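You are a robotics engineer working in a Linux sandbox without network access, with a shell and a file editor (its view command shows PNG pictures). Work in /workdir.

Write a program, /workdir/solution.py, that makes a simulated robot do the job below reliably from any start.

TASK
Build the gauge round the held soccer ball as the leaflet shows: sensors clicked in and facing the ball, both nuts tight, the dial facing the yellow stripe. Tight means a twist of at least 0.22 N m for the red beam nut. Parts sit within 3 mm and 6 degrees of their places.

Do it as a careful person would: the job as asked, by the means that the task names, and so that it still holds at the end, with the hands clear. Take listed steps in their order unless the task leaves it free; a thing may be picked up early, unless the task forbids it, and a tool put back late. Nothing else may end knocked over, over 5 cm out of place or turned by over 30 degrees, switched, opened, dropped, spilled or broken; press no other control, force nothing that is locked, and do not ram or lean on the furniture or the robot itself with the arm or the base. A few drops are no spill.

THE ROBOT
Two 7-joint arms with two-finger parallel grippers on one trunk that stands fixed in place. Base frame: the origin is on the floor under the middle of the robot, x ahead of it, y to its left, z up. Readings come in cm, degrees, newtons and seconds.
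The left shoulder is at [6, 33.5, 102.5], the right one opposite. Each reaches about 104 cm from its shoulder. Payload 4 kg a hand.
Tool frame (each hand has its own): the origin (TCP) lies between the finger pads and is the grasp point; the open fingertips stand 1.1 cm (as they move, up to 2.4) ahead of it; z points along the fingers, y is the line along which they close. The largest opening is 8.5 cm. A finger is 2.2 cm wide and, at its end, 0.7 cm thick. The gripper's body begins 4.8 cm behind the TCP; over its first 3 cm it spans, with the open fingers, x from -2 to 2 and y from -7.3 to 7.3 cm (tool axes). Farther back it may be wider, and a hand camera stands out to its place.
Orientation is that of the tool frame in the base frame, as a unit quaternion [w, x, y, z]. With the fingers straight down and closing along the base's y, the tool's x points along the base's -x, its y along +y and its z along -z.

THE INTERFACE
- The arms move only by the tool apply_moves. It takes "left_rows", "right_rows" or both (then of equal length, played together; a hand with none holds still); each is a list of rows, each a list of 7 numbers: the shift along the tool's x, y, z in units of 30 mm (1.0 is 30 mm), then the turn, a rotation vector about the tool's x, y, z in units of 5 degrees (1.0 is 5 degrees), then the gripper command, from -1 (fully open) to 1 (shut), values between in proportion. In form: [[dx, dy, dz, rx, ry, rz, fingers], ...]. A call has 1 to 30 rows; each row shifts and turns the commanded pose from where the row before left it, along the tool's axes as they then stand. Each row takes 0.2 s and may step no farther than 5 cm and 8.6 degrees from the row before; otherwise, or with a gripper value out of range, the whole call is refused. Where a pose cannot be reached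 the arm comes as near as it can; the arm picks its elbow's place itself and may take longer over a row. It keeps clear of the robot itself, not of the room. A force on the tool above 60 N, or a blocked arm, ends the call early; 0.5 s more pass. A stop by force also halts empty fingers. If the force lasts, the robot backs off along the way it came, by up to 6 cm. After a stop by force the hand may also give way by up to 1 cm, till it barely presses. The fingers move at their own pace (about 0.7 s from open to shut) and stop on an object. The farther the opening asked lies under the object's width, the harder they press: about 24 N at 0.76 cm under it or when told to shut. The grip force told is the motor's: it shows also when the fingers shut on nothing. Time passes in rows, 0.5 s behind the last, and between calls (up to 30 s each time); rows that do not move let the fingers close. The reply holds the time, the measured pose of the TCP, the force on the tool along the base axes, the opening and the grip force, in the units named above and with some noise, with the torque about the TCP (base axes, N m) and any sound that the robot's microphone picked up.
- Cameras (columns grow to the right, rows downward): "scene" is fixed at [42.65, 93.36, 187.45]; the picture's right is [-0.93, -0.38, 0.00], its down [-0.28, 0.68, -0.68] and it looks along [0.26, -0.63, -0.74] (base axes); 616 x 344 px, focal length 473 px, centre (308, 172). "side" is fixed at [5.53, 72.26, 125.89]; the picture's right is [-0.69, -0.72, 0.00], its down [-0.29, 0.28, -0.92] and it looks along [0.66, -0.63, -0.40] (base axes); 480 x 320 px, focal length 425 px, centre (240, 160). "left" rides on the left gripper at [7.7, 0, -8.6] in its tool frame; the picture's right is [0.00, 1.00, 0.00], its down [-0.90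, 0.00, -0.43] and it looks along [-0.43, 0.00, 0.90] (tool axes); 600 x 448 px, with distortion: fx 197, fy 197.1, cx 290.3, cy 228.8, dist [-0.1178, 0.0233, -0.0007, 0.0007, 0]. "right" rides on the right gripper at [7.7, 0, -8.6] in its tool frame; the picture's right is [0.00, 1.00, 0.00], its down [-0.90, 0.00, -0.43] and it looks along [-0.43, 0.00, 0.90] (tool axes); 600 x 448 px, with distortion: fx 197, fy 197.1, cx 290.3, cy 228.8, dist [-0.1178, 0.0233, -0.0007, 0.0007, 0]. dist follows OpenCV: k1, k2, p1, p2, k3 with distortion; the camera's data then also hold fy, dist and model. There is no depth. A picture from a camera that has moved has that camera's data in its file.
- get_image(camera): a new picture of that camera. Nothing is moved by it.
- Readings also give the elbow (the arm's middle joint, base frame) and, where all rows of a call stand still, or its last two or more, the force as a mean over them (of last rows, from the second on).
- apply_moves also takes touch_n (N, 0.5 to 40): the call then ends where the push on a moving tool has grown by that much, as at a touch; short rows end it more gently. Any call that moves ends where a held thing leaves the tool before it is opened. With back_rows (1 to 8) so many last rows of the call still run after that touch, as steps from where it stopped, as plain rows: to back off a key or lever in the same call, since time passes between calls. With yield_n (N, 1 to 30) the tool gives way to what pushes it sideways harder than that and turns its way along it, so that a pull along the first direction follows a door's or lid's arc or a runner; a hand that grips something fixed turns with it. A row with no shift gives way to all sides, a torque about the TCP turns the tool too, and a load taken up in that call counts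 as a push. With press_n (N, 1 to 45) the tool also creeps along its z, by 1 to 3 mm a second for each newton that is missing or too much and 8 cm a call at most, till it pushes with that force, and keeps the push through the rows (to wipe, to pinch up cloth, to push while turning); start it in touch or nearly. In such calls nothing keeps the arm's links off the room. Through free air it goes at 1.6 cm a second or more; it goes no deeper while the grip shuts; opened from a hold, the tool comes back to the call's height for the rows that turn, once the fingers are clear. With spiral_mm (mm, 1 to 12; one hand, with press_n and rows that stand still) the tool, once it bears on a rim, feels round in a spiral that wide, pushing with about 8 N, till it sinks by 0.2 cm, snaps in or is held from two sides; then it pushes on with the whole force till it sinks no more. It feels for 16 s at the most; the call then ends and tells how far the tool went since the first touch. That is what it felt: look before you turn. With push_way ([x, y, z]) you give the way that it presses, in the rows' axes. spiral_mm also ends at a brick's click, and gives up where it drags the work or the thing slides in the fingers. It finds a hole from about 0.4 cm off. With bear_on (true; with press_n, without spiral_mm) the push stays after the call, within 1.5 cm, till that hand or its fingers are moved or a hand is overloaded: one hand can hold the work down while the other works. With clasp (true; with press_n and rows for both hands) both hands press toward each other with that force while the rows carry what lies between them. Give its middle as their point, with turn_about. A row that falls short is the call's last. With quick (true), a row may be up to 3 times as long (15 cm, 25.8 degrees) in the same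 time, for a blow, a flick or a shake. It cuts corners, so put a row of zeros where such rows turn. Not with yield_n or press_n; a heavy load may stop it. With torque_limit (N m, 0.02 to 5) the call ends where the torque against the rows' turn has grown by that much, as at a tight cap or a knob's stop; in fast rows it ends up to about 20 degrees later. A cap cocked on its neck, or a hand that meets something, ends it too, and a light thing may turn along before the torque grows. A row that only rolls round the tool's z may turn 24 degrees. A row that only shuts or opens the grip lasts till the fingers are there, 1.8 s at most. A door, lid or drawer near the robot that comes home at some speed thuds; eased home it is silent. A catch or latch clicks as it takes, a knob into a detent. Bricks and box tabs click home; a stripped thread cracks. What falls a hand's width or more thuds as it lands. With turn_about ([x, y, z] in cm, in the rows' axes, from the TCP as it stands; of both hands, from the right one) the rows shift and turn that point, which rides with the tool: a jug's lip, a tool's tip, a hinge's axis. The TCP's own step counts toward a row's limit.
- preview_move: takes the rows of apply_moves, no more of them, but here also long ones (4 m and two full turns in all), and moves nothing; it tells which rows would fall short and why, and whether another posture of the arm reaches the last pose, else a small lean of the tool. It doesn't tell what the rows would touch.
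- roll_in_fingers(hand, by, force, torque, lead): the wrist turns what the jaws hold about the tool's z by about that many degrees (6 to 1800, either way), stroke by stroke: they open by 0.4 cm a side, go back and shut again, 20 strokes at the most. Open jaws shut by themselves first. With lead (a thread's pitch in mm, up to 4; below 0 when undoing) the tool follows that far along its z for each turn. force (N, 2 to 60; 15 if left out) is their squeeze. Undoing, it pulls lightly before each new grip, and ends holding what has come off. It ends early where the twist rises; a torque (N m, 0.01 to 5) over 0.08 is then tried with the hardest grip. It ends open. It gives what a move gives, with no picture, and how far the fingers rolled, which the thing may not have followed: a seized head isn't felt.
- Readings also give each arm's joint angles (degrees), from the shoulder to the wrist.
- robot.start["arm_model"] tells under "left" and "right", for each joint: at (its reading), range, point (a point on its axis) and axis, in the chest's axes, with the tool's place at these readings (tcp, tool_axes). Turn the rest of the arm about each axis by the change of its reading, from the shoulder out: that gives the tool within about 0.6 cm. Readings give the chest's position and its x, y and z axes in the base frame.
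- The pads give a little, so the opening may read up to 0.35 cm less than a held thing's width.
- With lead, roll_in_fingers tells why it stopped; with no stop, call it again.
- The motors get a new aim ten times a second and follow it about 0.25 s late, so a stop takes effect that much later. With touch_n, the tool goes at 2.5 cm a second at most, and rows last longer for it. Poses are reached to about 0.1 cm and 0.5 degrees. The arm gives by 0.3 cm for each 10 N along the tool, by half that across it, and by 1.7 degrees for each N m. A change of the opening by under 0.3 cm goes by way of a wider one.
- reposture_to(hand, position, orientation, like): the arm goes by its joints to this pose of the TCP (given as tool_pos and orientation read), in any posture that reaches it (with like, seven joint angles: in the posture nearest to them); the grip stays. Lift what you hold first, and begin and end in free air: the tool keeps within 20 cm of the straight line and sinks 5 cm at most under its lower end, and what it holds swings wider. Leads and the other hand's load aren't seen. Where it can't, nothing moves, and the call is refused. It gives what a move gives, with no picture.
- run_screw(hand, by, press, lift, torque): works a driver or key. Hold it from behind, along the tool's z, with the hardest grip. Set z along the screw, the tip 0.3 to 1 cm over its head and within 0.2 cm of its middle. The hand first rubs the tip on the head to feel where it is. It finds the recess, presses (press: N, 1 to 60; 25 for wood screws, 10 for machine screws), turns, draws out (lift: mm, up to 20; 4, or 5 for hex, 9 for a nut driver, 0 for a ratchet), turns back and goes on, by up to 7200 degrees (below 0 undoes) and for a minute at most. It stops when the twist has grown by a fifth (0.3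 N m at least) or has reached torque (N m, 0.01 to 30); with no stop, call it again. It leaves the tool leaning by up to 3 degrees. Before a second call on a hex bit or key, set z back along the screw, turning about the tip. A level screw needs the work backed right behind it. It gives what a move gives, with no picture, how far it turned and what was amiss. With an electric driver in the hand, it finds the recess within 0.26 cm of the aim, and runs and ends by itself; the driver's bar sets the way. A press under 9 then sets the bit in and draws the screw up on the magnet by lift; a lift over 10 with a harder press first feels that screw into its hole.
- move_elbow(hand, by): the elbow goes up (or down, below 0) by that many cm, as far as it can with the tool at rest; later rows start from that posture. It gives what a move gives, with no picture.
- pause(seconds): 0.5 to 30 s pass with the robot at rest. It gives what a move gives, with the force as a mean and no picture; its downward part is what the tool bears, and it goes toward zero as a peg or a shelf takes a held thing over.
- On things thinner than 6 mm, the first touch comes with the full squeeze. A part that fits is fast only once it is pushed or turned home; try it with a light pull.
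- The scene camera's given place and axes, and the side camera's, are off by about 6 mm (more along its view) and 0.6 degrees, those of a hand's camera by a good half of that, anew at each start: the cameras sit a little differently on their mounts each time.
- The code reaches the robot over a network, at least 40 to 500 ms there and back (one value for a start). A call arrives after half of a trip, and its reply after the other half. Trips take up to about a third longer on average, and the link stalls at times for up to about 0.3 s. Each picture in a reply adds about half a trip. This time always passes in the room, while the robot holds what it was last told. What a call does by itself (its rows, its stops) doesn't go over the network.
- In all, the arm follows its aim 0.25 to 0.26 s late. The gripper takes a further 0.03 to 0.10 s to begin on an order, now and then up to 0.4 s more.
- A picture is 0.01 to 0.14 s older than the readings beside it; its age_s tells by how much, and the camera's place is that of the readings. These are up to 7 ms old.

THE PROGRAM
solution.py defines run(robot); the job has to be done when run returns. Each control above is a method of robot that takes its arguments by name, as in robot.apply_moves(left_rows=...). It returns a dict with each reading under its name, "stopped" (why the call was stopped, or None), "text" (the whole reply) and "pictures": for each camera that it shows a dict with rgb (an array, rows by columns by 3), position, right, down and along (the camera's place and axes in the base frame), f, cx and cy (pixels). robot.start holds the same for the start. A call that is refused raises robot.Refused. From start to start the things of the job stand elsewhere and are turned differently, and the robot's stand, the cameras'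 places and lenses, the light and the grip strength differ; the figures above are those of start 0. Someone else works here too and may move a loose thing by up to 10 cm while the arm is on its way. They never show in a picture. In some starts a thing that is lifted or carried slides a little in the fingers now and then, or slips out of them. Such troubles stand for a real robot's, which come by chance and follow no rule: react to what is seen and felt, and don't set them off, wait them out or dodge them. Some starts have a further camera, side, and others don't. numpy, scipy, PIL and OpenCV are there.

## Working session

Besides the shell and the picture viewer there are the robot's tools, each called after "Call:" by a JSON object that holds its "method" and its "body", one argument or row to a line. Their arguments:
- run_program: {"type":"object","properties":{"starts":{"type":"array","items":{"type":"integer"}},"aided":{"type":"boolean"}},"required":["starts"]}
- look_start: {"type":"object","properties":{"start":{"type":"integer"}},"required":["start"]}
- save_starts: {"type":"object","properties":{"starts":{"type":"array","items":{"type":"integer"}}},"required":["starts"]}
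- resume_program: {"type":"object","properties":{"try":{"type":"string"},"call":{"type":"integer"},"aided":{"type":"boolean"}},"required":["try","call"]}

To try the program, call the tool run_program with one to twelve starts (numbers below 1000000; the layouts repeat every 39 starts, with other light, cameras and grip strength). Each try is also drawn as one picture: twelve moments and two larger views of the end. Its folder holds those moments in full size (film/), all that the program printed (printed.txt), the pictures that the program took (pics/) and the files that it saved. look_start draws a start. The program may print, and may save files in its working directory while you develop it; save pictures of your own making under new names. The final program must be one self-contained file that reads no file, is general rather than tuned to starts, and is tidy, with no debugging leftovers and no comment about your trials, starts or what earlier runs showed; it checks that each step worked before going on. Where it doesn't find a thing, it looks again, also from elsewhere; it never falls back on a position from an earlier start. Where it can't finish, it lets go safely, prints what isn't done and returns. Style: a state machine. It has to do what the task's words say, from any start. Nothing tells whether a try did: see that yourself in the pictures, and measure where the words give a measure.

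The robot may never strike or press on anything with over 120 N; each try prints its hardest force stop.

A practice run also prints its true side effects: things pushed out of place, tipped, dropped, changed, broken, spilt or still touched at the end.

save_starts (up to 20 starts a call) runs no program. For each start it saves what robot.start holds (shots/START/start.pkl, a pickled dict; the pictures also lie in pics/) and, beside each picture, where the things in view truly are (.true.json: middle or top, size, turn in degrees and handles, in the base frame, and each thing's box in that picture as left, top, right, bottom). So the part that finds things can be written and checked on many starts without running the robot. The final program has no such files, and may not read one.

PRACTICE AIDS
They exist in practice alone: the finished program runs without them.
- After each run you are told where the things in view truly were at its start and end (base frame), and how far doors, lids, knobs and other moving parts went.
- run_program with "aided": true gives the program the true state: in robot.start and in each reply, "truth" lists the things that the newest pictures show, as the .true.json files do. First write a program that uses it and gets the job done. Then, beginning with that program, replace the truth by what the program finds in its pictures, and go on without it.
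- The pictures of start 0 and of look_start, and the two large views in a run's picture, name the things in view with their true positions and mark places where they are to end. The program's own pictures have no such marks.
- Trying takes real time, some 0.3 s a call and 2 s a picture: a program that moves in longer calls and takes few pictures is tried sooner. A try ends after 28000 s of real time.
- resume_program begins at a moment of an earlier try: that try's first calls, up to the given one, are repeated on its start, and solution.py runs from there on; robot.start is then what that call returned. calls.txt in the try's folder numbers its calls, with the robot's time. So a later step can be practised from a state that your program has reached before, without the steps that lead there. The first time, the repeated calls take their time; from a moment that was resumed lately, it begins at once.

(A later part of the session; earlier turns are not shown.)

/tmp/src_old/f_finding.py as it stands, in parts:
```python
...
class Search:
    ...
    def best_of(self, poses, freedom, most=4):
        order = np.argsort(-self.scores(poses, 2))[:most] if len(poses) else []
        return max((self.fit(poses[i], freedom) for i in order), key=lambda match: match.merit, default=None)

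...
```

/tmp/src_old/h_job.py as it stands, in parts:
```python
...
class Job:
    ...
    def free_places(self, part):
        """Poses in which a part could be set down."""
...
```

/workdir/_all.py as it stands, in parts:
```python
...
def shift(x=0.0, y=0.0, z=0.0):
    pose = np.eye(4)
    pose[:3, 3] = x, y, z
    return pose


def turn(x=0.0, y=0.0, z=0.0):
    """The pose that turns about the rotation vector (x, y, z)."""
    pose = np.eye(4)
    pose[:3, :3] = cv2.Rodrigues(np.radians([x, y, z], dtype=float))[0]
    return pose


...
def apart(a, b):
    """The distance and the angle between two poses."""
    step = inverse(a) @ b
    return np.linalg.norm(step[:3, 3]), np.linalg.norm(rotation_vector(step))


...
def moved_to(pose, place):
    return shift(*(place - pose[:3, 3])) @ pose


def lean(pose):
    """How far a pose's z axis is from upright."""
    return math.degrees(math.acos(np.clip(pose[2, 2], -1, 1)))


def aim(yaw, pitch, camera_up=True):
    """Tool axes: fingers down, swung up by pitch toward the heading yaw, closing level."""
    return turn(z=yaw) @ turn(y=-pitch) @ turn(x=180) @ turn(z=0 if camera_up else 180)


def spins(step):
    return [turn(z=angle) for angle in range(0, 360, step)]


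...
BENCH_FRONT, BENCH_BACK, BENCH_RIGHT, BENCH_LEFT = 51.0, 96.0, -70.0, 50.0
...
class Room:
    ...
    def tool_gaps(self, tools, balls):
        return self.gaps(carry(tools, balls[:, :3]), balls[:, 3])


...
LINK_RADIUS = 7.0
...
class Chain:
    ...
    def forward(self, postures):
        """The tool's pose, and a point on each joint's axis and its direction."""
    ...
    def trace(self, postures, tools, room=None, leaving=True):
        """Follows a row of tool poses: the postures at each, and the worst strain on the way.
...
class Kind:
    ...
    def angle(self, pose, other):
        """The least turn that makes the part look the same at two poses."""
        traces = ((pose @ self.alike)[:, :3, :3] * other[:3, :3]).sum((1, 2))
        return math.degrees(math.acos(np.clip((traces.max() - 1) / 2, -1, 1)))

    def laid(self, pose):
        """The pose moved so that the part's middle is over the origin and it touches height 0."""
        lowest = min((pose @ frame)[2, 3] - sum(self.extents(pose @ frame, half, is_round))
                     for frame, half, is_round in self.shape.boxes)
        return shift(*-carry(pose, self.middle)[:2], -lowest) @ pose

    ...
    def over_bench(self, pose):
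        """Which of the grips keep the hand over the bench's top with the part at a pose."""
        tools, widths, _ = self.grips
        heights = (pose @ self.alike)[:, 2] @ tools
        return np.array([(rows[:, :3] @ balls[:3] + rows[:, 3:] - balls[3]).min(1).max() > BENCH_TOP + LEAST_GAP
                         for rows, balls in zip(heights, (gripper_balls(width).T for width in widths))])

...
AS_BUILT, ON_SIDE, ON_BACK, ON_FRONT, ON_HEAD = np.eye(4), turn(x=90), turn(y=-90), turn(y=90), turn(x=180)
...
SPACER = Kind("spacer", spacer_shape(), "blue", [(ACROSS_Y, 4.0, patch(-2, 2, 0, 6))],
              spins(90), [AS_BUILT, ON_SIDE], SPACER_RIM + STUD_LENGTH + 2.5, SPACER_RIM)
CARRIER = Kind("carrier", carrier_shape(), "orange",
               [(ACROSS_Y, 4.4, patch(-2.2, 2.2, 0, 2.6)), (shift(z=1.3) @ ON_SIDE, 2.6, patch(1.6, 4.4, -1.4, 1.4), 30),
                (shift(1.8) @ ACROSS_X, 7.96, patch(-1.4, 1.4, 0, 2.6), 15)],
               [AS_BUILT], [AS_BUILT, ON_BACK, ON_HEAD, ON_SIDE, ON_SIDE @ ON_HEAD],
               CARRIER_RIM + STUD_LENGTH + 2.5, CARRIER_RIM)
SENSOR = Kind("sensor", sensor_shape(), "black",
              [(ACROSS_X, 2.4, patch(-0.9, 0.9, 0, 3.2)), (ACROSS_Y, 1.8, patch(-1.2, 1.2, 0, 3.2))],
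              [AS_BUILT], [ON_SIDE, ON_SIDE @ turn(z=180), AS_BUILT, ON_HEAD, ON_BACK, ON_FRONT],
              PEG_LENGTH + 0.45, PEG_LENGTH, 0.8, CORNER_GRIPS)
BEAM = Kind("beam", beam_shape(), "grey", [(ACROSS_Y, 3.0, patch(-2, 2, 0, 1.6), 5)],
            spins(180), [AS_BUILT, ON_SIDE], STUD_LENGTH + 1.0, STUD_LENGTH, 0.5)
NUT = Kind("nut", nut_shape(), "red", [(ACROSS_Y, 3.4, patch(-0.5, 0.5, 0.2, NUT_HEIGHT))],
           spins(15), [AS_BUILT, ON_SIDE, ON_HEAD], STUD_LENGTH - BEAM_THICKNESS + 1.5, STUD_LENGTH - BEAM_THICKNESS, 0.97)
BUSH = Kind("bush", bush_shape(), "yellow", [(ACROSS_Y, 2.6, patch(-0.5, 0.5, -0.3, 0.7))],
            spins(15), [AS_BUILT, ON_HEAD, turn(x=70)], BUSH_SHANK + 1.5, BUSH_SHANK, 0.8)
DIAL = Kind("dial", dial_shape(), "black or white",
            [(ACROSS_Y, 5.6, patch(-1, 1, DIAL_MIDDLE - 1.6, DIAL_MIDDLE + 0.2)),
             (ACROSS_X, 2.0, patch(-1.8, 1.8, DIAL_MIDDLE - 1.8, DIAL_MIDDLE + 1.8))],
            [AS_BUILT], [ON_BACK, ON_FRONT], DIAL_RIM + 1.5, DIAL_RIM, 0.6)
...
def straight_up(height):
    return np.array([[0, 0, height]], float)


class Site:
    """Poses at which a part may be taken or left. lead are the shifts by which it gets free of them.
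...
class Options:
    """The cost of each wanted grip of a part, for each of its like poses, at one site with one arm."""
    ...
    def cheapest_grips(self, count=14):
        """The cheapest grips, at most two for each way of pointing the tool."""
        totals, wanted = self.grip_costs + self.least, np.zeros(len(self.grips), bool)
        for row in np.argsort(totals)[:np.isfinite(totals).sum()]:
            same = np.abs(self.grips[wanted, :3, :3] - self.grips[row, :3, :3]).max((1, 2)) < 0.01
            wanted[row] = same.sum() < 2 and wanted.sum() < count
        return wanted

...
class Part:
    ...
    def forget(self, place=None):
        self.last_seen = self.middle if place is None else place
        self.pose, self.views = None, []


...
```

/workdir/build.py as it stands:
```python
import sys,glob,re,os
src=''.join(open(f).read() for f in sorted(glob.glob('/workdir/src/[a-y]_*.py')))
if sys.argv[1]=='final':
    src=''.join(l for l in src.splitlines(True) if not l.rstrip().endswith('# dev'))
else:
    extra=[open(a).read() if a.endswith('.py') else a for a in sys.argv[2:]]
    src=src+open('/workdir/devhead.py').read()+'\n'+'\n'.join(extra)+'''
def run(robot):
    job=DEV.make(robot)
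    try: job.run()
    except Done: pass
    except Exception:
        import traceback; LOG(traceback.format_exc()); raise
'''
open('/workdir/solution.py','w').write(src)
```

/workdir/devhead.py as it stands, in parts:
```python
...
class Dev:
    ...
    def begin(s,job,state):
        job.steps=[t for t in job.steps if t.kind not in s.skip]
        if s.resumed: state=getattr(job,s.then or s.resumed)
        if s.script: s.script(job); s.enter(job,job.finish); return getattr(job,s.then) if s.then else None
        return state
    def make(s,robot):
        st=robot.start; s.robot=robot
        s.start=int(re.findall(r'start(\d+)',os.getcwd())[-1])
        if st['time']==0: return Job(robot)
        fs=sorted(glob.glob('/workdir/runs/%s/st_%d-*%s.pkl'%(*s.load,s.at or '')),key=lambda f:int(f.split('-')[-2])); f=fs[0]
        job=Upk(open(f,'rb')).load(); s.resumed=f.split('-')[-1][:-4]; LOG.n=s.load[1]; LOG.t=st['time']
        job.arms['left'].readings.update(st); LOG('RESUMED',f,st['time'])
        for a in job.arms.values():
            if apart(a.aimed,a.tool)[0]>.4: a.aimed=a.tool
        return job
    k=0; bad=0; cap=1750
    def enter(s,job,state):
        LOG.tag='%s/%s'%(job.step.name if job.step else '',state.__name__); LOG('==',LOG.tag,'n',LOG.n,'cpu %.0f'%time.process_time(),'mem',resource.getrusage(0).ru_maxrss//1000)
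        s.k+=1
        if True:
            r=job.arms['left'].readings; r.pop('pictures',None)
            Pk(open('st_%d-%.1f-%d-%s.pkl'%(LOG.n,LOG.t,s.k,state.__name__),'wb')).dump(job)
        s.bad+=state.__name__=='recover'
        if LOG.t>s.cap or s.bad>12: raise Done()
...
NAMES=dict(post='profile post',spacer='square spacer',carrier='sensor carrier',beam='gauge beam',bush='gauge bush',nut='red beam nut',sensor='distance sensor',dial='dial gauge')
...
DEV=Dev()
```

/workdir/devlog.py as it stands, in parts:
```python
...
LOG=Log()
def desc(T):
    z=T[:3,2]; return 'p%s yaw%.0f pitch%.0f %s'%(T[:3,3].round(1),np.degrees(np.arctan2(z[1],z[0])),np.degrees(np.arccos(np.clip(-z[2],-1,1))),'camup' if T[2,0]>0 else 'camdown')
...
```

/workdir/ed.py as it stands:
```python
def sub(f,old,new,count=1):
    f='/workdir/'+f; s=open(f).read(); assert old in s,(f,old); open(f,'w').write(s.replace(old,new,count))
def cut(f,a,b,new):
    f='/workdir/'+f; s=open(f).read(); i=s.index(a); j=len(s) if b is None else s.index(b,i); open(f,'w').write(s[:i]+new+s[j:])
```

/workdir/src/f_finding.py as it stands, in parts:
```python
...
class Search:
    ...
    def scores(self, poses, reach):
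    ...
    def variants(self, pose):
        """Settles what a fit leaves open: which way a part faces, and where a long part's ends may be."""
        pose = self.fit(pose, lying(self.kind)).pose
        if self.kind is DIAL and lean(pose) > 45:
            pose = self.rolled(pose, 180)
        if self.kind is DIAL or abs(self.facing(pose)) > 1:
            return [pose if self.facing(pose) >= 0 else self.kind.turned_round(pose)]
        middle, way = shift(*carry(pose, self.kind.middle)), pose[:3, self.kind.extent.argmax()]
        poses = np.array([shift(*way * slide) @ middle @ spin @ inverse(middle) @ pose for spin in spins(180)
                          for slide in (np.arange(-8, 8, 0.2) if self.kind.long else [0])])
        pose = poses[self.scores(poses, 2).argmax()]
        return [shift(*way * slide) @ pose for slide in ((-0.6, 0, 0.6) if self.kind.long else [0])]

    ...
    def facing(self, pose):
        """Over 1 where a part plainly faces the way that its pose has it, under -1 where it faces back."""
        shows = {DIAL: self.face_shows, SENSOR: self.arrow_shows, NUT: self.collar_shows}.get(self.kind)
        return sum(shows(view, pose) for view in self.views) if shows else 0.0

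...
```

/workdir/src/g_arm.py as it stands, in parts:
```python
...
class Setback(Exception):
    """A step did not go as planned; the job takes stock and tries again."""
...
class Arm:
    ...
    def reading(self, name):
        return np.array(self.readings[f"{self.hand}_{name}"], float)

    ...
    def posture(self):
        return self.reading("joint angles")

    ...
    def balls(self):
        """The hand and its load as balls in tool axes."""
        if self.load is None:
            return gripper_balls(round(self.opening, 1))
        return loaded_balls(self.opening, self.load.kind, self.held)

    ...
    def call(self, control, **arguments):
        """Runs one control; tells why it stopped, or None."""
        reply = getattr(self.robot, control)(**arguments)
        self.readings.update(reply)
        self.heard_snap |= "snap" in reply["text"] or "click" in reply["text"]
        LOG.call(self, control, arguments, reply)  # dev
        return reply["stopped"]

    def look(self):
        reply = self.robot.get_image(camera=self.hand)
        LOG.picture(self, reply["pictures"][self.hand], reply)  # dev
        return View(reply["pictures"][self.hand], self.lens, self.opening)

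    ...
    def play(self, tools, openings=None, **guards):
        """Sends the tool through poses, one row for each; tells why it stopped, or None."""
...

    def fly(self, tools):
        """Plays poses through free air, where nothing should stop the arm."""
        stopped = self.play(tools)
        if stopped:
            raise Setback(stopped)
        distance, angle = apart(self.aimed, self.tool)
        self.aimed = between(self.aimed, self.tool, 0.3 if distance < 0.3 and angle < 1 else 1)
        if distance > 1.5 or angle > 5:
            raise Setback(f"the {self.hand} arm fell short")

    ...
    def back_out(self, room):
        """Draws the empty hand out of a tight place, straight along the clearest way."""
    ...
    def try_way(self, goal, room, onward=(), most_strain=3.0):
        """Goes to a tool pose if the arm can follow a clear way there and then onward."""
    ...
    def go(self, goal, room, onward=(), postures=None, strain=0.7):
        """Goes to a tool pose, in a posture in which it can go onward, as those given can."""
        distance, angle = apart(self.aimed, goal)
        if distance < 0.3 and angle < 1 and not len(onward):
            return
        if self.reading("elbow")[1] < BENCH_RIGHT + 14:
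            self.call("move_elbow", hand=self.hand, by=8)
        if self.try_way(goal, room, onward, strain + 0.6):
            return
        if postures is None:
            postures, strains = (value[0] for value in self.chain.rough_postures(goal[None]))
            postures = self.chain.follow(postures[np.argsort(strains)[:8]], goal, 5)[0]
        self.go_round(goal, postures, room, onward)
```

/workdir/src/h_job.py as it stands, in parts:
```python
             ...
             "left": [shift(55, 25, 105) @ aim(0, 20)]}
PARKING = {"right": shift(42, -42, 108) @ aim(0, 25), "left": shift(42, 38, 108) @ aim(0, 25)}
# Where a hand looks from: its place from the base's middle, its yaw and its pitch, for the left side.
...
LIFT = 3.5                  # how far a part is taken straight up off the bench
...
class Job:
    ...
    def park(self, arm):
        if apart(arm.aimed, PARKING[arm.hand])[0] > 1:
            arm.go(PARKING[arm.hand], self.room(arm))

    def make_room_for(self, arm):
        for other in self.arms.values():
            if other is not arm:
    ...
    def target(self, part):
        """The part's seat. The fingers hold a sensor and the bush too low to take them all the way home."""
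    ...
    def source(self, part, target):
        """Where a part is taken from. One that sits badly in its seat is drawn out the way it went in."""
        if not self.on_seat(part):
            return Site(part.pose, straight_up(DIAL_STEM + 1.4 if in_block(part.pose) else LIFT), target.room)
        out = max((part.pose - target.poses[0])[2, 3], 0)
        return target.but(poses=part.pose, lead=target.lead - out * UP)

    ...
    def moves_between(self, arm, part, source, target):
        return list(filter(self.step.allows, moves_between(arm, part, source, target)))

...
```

```bash
cd /workdir; cat > e1.py <<'EOF'
from ed import *
sub('src/h_job.py','shift(42, -42, 108) @ aim(0, 25), "left": shift(42, 38, 108)','shift(41, -49, 108) @ aim(0, 25), "left": shift(41, 49, 108)')
sub('src/h_job.py','''            arm.go(PARKING[arm.hand], self.room(arm))
''','''            arm.go(PARKING[arm.hand], self.room(arm))
            if abs(arm.reading("elbow")[1]) < 28:       # it would be in the other arm's way
                arm.raise_elbow(20)
''')
cut('src/g_arm.py','''    def fly(self, tools):''','''        distance, angle = apart(self.aimed, self.tool)
''','''    def raise_elbow(self, by):
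        self.call("move_elbow", hand=self.hand, by=by)

    def rows_at_once(self, tools):
        """How far to go along a path before looking at the elbow, which may swing out to the wall farther than thought."""
        elbows = self.chain.forward(self.chain.trace(self.posture[None], tools)[0][:, 0])[1][:, 3, 1]
        now = self.reading("elbow")[1]
        margin = now - BENCH_RIGHT - LINK_RADIUS - 1
        count = np.r_[np.flatnonzero(elbows < now - 0.35 * margin), len(tools)][0]
        return max(1, int(min(count, margin / 3) if margin < 18 else count))

    def fly(self, tools):
        """Plays poses through free air, where nothing should stop the arm."""
        while len(tools):
            if self.reading("elbow")[1] < BENCH_RIGHT + 15:
                self.raise_elbow(4)
            count = self.rows_at_once(tools)
            stopped, tools = self.play(tools[:count]), tools[count:]
            if stopped:
                raise Setback(stopped)
''')
sub('src/g_arm.py','''        if self.reading("elbow")[1] < BENCH_RIGHT + 14:
            self.call("move_elbow", hand=self.hand, by=8)
        if self.try_way(goal, room, onward, strain + 0.6):
            return
''','''        if self.reading("elbow")[1] < BENCH_RIGHT + 15:
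            self.raise_elbow(8)
        if self.try_way(goal, room, onward, strain + 0.6):
            return
        if not self.load and room.tool_gaps(self.aimed[None], self.balls())[0] < 1.5:
            self.back_out(room)
''')
sub('src/f_finding.py','''        if self.kind is DIAL or abs(self.facing(pose)) > 1:
''','''        if self.kind is CARRIER:        # its square sleeve fits four ways
            poses = pose @ spins(90)
            pose = poses[self.scores(poses, 2).argmax()]
        if self.kind is DIAL or abs(self.facing(pose)) > 1:
''')
sub('devhead.py','cap=1750','cap=2700')
sub('devhead.py','''        if s.script: s.script(job); s.enter(job,job.finish); return getattr(job,s.then) if s.then else None
''','''        if s.script:
            s.script(job); s.enter(job,job.finish); return getattr(job,s.then) if s.then else None
''')
EOF
python3 e1.py; cat > x4.py <<'EOF'
def states(job,state,until):
    while state!=until:
        DEV.enter(job,state); state=state()
def relay(job,part,rest):
    kind=part.kind; job.step=next(s for s in job.steps if s.kind is kind)
    for attempt in range(4):
        try:
            room=job.bench.room(part); poses=job.bench.free_places(part,kind,kind.laid(rest),2.9)
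            poses=poses[poses[:,0,3]>60]
            stop=Site(poses,straight_up(LIFT),room); src=job.source(part,job.target(part)); moves=[]
            for arm in job.arms.values():
                there=Options(kind,src,arm.chain,kind.over_bench(poses[0])); here=Options(kind,stop,arm.chain,there.cheapest_grips())
                here.costs+=[apart(part.pose,p)[0]/15 for p in here.parts]
                moves+=job.moves_between(arm,part,there,here)
            job.move=best_of(moves,3)
            if job.move is None: return LOG('RELAY none',kind.name)
            job.part,job.arm,job.final=part,job.move.arm,False
            LOG('RELAY',kind.name,desc(job.move.take.tool),desc(job.move.leave.tool))
            return states(job,job.approach,job.next_step)
        except Setback as e:
            LOG('SETBACK',e); states(job,job.recover,job.next_step)
            if part.pose is None or kind.angle(moved_to(part.pose,np.zeros(3)),rest)<0 or abs(lean(part.pose)-lean(rest))<10: return
def script(job):
    states(job,job.survey,job.next_step)
    todo={30:[(NUT,0,[ON_SIDE,ON_HEAD]),(BUSH,0,[turn(x=86),ON_HEAD])],
          31:[(CARRIER,0,[ON_SIDE,ON_HEAD]),(SPACER,0,[ON_SIDE,ON_HEAD]),(BEAM,0,[ON_SIDE,ON_HEAD]),(CARRIER,1,[ON_BACK,ON_HEAD])],
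          32:[(NUT,1,[ON_SIDE,ON_HEAD]),(NUT,0,[ON_SIDE])],
          33:[(DIAL,0,[ON_BACK]),(SENSOR,0,[ON_SIDE])]}[DEV.start]
    for kind,i,rests in todo:
        part=[p for p in job.bench.parts if p.kind is kind][i]
        for rest in rests:
            if part.pose is not None: relay(job,part,rest)
            job.robot.pause(seconds=5); LOG.n+=1; job.arm.look()
            LOG('TRUTH',[(t['centre'],t['yaw'],t['tilt']) for t in DEV.truth or [] if t['name']==NAMES[kind.name]])
        if part.pose is not None: part.forget()
        states(job,job.look_round,job.next_step)
    job.step=job.part=None
    DEV.then=None if DEV.start==31 else 'next_step'
DEV.script=script
EOF
cat fk.sh fr.sh rt.sh; sed -n 1,200p fake.py | grep -n "move_elbow\|def \|pause" | head -40
```

```text
# fk.sh starts...
export OPENBLAS_NUM_THREADS=1
cp /workdir/solution.py /tmp/fsol/solution.py 2>/dev/null || (mkdir -p /tmp/fsol; cp /workdir/solution.py /tmp/fsol/)
printf '%s\n' "$@" | xargs -P ${P:-2} -I{} sh -c 'timeout 1500 python3 /workdir/fake.py {} > /tmp/fsol/out{}.txt 2>&1'
for i in "$@"; do echo "--- $i: $(tail -2 /tmp/fsol/out$i.txt | tr '\n' ' ') repos $(grep -c ' repos' /tmp/f_start$i/log.txt) $(grep 'robot time' /tmp/f_start$i/log.txt)"; grep -h "^plan\|SETB\|SHORT" /tmp/f_start$i/log.txt | awk '/SETB|SHORT|False/{print;f=1;next} f||$6>0.9{print} {f=0}' | cut -c1-170; done
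for i in "$@"; do grep -h "^plan\|route\|SETB" /tmp/f_start$i/log.txt | sed 's/ \+/ /g; s/\], \[/|/g; s/, / /g' | cut -c1-230 | sed -n "${A:-1},${B:-99}p"; done
10:    def __init__(s,n):
13:    def reply(s):
19:    def reposture_to(s,hand,position,orientation,like):
21:    def move_elbow(s,**k): return s.reply()
22:    def apply_moves(s,**k):
36:    def preview_move(s,**k):
41:    def get_image(s,camera):
45:    def __init__(s,p): s.pose=p; s.sure=s.likely=True; s.refuted=False; s.support=s.score=s.merit=1; s.count=s.samples=99
48:def find(s,part,views):
```

```bash
cd /workdir; export OPENBLAS_NUM_THREADS=1; python3 build.py dev; timeout 560 sh fk.sh 30 31
```

```text
(no output)
```

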